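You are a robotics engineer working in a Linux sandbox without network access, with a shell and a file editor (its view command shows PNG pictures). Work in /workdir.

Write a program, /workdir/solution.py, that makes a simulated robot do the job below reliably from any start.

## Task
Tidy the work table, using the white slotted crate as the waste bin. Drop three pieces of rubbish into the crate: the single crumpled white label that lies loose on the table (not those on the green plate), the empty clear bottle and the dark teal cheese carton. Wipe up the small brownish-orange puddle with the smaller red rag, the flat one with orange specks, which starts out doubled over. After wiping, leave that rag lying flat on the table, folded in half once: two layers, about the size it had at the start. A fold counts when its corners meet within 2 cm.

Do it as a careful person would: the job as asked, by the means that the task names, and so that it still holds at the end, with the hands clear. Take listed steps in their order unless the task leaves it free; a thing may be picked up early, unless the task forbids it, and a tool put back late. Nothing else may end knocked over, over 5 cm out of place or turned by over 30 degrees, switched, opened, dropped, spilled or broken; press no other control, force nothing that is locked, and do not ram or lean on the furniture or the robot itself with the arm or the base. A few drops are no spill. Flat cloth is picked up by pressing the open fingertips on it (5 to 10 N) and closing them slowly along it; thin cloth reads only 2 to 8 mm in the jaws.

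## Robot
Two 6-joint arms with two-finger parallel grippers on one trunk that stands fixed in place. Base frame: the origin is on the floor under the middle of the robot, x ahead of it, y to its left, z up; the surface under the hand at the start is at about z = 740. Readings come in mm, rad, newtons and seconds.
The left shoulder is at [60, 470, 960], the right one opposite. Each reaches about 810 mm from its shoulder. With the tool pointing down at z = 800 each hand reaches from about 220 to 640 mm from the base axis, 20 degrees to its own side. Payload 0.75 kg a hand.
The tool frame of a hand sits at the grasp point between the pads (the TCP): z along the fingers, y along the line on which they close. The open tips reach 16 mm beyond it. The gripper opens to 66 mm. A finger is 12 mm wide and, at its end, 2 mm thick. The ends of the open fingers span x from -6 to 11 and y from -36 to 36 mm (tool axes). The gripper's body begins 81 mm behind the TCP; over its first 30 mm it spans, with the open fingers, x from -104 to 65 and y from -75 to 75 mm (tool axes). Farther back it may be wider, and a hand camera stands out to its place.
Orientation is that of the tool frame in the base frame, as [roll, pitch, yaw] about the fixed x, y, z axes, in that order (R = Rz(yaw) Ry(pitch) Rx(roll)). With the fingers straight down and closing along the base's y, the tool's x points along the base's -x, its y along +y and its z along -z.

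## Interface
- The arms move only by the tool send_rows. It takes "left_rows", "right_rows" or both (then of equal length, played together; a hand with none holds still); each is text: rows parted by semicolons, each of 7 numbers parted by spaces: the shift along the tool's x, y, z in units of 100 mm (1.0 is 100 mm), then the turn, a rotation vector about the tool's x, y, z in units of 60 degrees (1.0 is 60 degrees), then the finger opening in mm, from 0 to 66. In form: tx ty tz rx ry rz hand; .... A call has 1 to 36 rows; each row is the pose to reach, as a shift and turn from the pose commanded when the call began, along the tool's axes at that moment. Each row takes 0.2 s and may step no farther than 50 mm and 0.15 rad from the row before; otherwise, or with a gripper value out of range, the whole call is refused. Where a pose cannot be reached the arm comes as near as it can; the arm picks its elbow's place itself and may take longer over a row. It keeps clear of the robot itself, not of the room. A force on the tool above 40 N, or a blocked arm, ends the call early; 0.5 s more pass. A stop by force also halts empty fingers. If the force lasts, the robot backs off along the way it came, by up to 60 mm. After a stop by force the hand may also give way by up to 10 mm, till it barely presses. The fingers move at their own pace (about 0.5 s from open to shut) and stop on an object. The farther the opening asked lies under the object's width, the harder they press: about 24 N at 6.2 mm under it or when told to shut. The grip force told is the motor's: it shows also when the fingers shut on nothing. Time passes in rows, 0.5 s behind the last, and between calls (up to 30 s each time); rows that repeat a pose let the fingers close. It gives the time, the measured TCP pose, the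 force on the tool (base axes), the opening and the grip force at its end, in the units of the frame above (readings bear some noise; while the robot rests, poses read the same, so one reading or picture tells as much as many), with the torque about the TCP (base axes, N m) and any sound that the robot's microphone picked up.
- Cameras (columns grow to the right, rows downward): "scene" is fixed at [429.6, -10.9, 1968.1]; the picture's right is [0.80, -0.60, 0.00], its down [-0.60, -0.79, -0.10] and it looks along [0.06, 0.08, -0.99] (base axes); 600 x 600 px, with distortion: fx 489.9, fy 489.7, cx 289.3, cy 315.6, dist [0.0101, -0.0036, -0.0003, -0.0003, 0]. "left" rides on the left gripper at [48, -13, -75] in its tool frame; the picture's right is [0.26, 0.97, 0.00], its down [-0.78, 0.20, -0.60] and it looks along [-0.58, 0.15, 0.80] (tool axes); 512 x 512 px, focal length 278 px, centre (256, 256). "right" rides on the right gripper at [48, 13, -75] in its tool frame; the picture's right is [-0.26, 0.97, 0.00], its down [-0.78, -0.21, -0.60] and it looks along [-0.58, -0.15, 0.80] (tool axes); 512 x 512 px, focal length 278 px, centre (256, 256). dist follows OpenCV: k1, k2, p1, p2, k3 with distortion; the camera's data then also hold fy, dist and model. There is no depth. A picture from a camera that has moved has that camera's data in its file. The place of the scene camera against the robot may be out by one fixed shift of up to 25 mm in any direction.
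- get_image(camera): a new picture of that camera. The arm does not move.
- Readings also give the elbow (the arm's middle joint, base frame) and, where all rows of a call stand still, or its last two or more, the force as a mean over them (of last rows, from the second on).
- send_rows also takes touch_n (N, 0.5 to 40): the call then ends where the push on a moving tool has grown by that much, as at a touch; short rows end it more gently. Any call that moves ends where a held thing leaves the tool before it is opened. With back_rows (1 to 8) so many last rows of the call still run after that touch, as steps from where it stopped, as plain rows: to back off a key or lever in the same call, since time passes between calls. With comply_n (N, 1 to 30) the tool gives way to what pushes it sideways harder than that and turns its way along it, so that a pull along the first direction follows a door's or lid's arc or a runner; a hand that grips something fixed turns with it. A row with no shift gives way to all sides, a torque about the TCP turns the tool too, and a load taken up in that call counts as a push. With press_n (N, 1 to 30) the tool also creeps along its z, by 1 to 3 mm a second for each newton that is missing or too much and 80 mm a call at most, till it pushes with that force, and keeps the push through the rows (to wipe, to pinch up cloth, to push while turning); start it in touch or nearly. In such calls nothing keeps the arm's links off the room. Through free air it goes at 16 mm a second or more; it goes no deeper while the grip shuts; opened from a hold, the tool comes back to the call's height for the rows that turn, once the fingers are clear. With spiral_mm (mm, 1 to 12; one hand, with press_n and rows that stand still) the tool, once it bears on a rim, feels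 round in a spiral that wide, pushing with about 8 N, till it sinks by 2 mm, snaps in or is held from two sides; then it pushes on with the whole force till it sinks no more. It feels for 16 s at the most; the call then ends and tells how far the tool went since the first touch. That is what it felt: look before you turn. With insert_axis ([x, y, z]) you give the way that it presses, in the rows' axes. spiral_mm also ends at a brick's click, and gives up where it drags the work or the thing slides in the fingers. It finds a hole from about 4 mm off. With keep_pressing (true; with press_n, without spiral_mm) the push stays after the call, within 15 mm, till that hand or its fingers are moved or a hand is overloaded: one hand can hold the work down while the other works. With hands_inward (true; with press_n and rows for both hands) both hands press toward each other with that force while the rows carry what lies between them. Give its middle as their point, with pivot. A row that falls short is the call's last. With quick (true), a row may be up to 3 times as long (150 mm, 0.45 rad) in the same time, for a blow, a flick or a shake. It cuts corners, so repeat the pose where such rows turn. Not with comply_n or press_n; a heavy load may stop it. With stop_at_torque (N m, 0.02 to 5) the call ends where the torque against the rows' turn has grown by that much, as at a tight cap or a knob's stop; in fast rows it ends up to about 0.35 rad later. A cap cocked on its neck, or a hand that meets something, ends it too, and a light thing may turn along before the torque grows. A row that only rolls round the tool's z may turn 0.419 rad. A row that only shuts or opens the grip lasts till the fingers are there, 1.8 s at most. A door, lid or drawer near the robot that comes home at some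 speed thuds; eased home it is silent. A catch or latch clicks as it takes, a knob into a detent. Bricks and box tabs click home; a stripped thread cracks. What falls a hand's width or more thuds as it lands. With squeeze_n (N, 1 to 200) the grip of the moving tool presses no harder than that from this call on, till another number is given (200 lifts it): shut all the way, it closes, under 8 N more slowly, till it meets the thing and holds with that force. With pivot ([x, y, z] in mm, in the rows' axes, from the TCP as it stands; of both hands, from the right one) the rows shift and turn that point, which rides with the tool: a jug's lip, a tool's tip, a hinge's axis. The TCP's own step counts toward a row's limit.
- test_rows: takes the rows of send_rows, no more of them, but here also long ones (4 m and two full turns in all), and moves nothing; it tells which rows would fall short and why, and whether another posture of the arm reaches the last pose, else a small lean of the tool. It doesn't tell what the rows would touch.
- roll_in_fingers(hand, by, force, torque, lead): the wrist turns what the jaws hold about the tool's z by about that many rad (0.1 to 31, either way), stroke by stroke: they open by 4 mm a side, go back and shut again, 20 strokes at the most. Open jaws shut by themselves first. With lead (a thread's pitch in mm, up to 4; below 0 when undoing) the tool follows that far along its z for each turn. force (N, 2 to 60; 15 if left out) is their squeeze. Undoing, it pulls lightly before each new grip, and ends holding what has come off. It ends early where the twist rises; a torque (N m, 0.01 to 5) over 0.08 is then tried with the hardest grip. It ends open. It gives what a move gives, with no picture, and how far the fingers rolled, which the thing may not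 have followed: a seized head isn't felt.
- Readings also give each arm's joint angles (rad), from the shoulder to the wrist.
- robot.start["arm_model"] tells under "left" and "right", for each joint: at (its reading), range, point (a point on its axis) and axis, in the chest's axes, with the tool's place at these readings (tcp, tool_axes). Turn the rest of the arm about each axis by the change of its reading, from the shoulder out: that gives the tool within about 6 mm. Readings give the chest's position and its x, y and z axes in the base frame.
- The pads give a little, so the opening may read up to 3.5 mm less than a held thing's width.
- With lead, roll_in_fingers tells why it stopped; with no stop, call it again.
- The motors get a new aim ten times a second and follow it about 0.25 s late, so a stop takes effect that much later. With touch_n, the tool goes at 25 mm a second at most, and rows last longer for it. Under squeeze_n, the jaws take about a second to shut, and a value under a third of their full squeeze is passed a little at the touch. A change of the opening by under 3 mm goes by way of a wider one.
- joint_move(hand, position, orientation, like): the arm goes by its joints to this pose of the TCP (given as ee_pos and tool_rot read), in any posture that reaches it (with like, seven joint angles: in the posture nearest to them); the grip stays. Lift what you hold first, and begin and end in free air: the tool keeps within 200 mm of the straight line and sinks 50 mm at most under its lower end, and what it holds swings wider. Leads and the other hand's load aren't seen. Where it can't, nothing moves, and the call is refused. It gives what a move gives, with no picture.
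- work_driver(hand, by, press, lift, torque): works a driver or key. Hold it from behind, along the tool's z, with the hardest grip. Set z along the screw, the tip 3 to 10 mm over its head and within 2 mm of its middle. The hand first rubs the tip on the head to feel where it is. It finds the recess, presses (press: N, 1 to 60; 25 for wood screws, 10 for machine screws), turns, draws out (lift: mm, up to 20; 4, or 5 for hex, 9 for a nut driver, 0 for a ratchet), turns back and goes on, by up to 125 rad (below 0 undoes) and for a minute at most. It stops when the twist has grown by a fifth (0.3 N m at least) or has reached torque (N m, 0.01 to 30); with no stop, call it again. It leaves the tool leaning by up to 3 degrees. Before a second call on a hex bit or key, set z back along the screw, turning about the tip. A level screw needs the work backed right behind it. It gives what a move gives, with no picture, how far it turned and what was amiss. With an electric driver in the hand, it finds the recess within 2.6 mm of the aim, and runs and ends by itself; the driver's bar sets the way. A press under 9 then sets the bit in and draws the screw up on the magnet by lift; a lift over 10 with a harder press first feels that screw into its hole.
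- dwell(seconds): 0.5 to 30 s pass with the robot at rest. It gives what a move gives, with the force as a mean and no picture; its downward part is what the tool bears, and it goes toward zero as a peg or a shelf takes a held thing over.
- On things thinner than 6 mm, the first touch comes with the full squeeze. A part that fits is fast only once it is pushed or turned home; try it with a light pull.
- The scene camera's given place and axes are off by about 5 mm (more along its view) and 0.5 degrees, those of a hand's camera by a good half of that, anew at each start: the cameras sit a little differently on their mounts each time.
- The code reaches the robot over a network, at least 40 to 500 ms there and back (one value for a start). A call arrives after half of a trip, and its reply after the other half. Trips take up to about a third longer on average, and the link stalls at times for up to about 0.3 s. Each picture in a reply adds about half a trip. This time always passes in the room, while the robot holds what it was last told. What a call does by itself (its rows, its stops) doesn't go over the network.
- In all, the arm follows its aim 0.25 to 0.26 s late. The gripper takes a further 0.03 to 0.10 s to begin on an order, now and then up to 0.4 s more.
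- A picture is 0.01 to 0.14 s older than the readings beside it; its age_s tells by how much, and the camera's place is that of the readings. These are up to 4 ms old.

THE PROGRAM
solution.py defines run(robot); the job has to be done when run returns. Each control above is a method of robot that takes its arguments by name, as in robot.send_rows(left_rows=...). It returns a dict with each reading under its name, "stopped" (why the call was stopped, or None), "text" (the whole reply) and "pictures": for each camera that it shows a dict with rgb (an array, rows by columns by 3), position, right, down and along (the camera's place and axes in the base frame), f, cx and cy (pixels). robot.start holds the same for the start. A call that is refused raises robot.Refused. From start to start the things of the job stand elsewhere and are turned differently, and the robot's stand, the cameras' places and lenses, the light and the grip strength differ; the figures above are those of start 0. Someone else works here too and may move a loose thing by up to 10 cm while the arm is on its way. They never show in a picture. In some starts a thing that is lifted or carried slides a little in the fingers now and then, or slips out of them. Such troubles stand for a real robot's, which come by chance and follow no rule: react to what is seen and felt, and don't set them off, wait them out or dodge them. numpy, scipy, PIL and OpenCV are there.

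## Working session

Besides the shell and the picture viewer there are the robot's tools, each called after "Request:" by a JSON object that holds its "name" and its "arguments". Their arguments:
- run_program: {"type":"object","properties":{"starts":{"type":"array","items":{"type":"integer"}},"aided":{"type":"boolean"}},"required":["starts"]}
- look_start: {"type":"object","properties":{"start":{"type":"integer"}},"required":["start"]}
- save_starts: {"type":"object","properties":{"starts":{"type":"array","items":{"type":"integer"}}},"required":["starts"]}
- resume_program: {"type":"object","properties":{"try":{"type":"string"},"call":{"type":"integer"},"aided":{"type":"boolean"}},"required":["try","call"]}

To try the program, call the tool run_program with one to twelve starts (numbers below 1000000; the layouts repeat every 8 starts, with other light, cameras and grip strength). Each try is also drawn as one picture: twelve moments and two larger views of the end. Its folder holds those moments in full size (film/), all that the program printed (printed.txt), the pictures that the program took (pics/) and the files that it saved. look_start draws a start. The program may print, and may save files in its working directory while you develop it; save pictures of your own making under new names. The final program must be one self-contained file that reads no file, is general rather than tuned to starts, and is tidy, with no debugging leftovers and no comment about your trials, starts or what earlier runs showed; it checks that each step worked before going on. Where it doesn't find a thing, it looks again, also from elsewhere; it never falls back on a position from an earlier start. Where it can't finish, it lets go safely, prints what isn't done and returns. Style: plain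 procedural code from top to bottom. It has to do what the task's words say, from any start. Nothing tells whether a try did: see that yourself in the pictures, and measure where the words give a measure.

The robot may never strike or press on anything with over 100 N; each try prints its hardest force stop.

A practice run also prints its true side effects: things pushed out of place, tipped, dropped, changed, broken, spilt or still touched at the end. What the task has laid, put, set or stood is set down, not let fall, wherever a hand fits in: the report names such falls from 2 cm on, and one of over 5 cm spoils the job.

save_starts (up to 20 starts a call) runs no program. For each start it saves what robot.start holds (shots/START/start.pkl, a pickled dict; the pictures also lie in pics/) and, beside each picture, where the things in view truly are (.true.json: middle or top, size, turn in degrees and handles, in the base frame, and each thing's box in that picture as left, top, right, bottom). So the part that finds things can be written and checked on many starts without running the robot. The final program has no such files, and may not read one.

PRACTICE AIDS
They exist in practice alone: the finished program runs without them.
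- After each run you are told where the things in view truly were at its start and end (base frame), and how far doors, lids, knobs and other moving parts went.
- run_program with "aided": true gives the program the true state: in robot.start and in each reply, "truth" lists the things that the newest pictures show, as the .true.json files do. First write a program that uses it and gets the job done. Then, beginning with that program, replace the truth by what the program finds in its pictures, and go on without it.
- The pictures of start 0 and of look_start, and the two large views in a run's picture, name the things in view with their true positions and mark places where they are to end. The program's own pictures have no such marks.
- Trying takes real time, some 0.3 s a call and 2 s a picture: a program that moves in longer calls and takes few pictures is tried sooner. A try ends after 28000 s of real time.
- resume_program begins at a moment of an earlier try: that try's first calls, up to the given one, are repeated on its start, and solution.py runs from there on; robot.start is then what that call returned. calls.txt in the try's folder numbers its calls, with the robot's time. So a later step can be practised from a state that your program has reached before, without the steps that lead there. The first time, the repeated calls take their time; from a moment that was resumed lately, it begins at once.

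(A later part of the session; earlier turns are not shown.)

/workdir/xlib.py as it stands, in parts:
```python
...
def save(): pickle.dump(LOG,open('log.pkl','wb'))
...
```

View /workdir/v/end0.png

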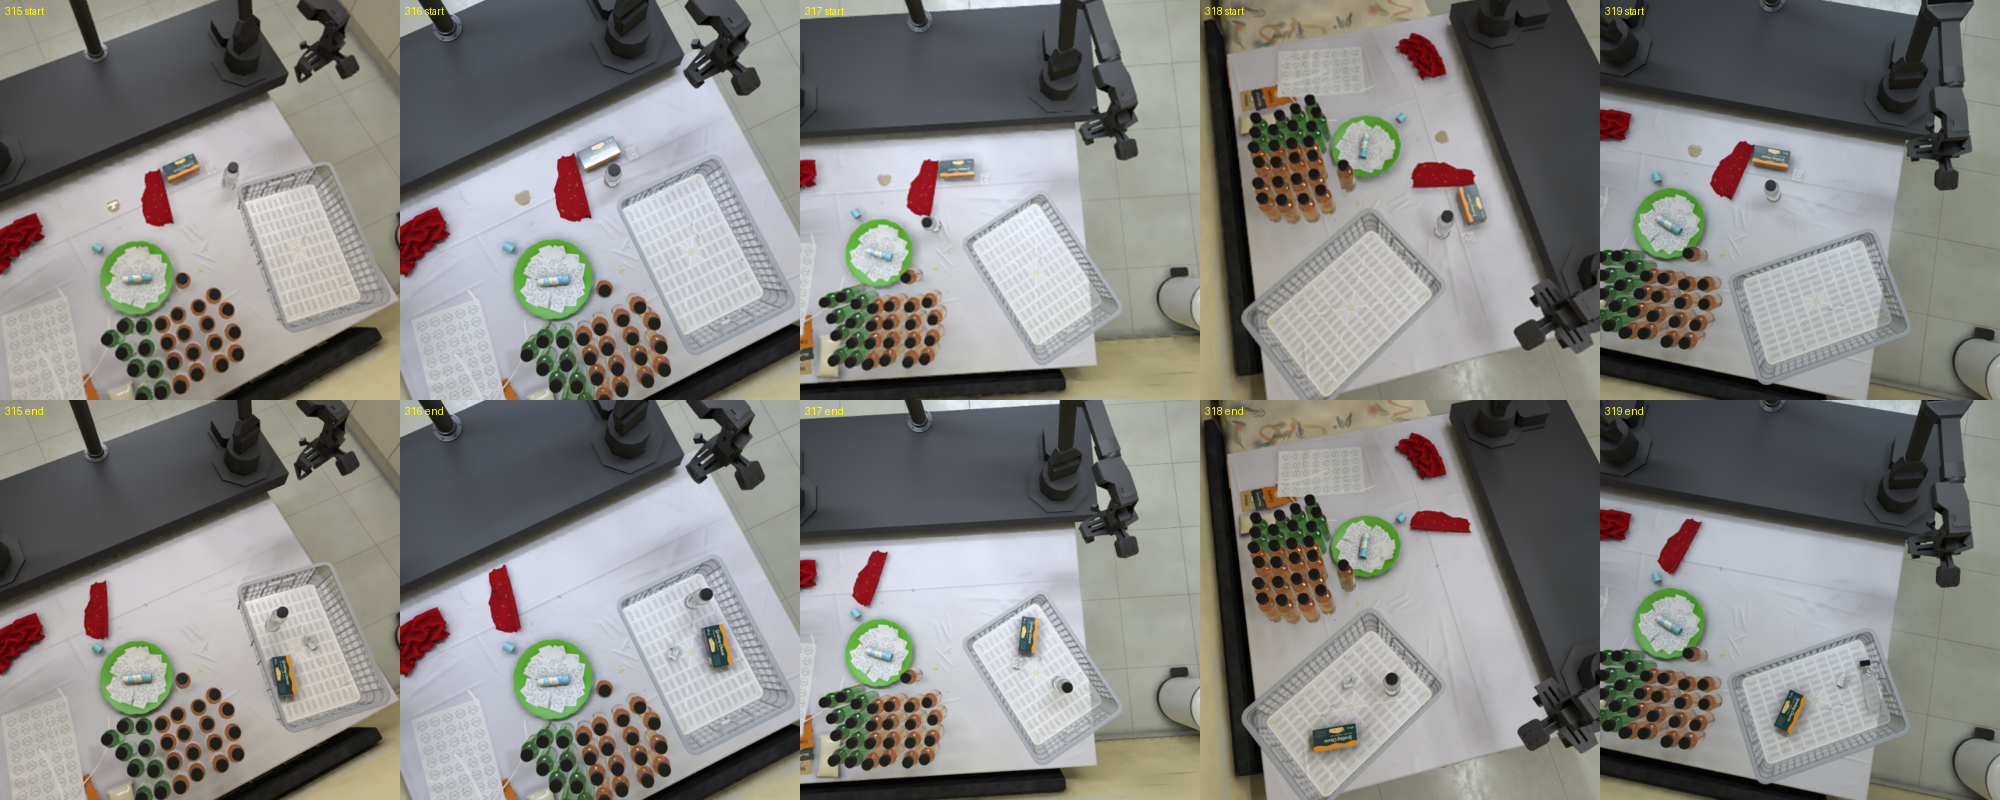

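View /workdir/v/end1.png

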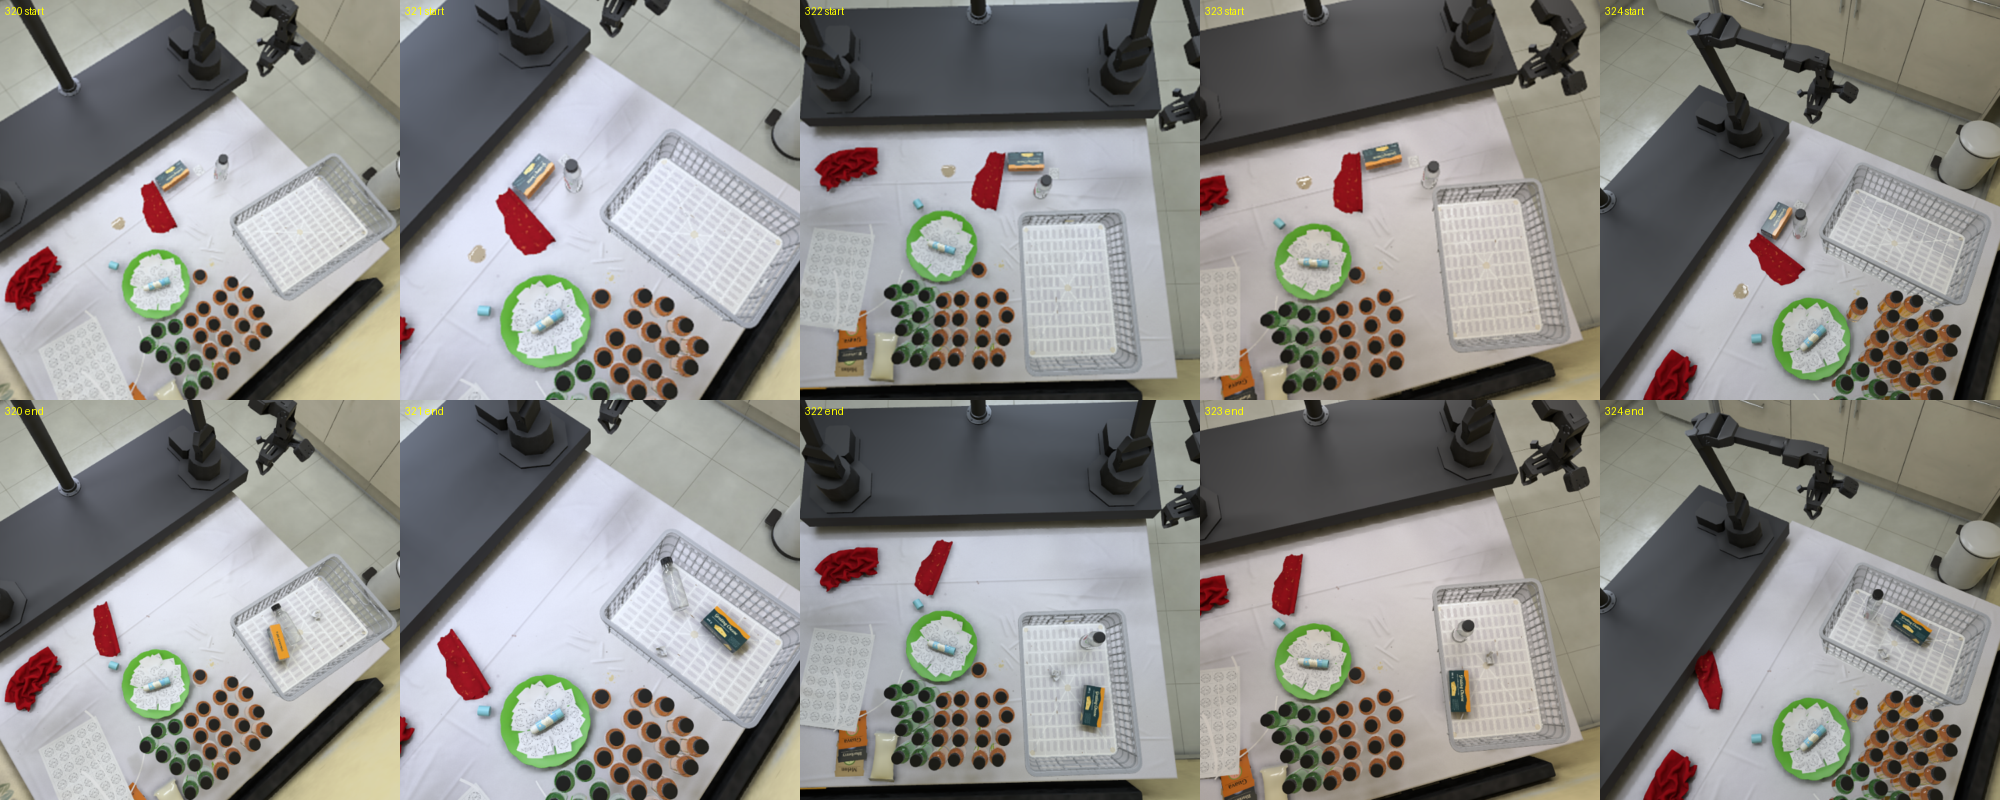

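```bash
cd /workdir; head -n 5 runs/066_start319/calls.txt | cut -c1-220; for s in 315 316 317 318 319 320 321 322 323 324; do echo "== $s $(wc -l < runs/066_start$s/calls.txt) calls"; grep -n -i -E 'stop|left the|leaves|thud|slip|blocked' runs/066_start$s/calls.txt | grep -v -i 'touch' | cut -c1-200 | head -n 8; done; cut -c1-70 runs/066_start319/calls.txt | awk 'NR%6==0'
```

```text
1 4.0 s send_rows
2 7.4 s send_rows
3 7.8 s get_image
4 12.2 s send_rows
5 12.7 s get_image
== 315 170 calls
== 316 184 calls
== 317 168 calls
== 318 161 calls
== 319 314 calls
== 320 178 calls
== 321 172 calls
== 322 169 calls
== 323 161 calls
== 324 213 calls
6 14.6 s send_rows
12 25.3 s send_rows
18 37.2 s send_rows
24 52.1 s send_rows
30 65.0 s send_rows
36 74.1 s send_rows
42 90.2 s send_rows
48 108.1 s send_rows
54 122.2 s send_rows
60 136.2 s get_image
66 153.2 s send_rows
72 164.3 s get_image
78 175.6 s get_image
84 190.1 s send_rows
90 200.0 s send_rows
96 219.4 s send_rows
102 240.3 s send_rows
108 252.6 s send_rows
114 270.4 s send_rows
120 282.6 s get_image
126 293.9 s get_image
132 304.5 s get_image
138 312.9 s get_image
144 321.4 s get_image
150 331.8 s get_image
156 342.3 s get_image
162 351.0 s send_rows
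168 374.1 s send_rows
174 388.5 s send_rows
180 400.2 s send_rows
186 408.9 s send_rows
192 420.6 s send_rows
198 446.7 s send_rows
204 456.7 s get_image
210 469.9 s send_rows
216 480.0 s send_rows
222 504.6 s send_rows
228 524.0 s send_rows
234 538.7 s send_rows
240 551.4 s send_rows
246 557.9 s send_rows
252 571.5 s send_rows
258 579.2 s send_rows
264 589.3 s send_rows
270 598.2 s send_rows
276 612.3 s send_rows
282 622.1 s get_image
288 632.7 s send_rows
294 643.4 s send_rows
300 654.2 s send_rows
306 665.6 s send_rows
312 677.7 s send_rows
```

View /workdir/runs/066_start319/film.png

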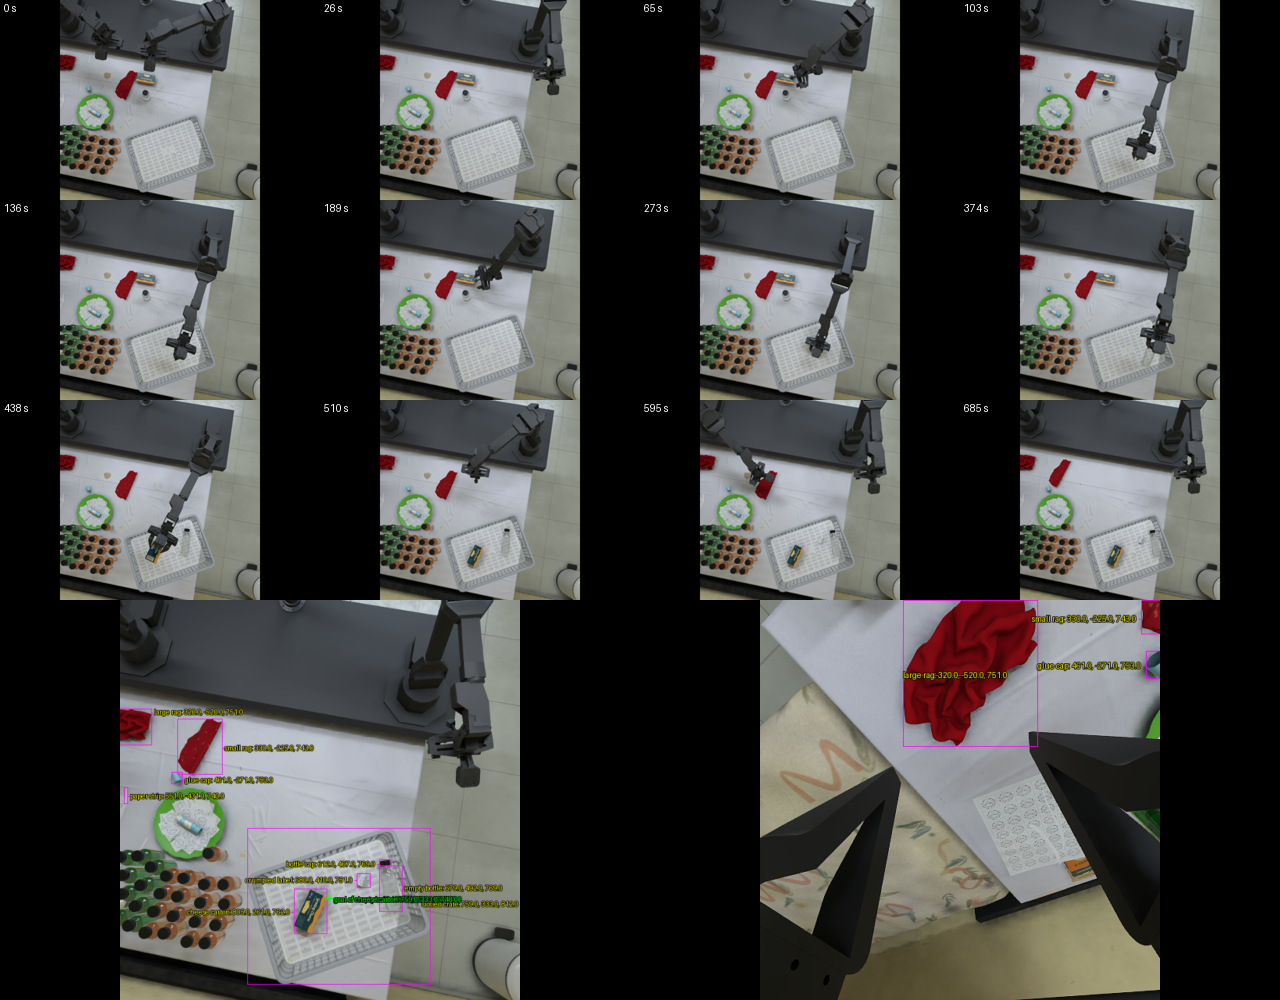

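```bash
cd /workdir; python - <<'E'
from PIL import Image, ImageDraw
import glob,os
fs=sorted(glob.glob('runs/066_start319/pics/*_left.png'))
print(len(fs),[os.path.basename(f)[:3] for f in fs])
fs=fs[:70]
W=200;C=10
M=Image.new('RGB',(W*C,W*((len(fs)+C-1)//C)))
for i,f in enumerate(fs):
    t=Image.open(f).convert('RGB').resize((W,W)); ImageDraw.Draw(t).text((4,4),os.path.basename(f)[:3],fill=(255,0,0))
    M.paste(t,((i%C)*W,(i//C)*W))
M.save('v/l319.png')
E
grep -n "^def " solution.py | grep -i -E 'label|rubbish|bin|run'
```

```text
45 ['000', '006', '009', '011', '013', '020', '022', '025', '030', '035', '038', '043', '076', '093', '095', '099', '101', '104', '111', '136', '151', '153', '156', '160', '162', '164', '166', '168', '171', '173', '175', '177', '179', '182', '184', '190', '195', '212', '214', '219', '240', '244', '246', '250', '276']
645:def find_label(view, middle, half):
676:def label_shift(label, view):
812:def label_has_gone():
929:def from_label(footprint, yaw, lean, height):
1026:def take_label(hand, label):
1050:def label_stayed(hand, label, closing):
1155:def bin_rubbish(name, finder, take):
1492:def run(robot):
```

View /workdir/v/l319.png

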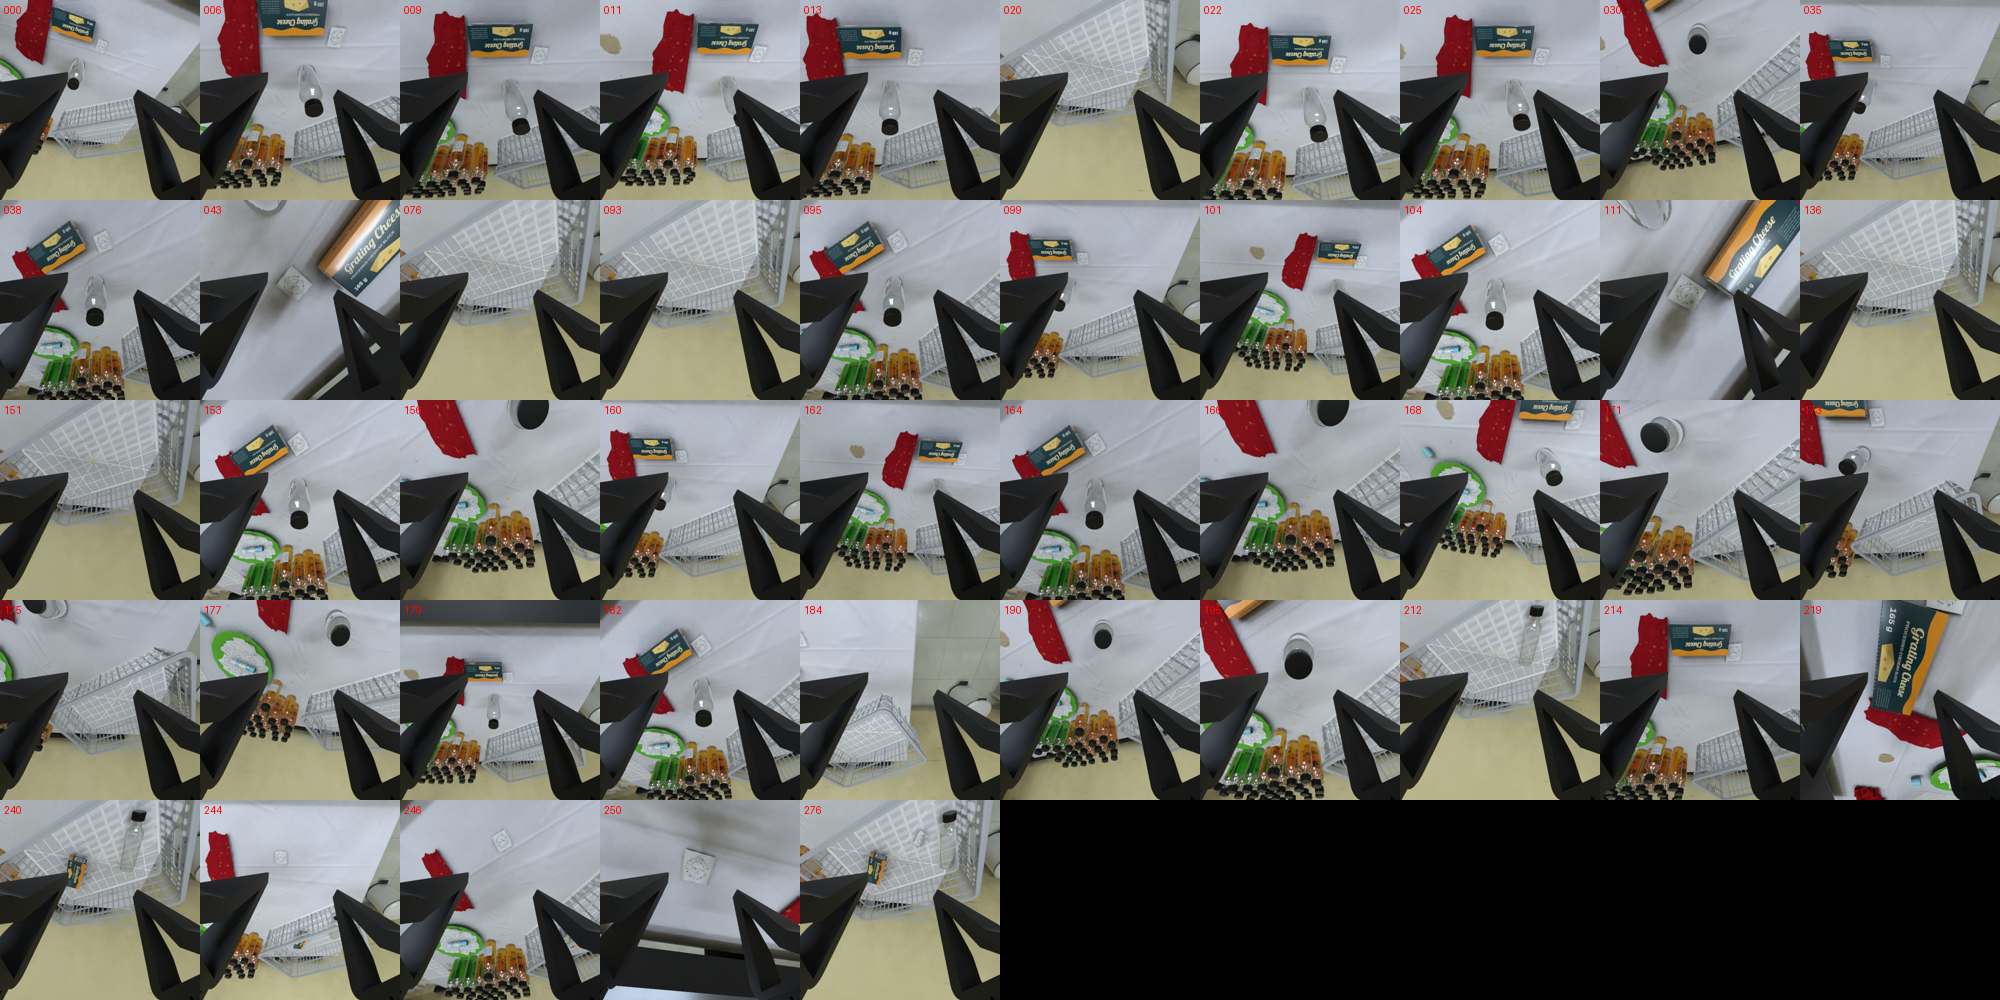

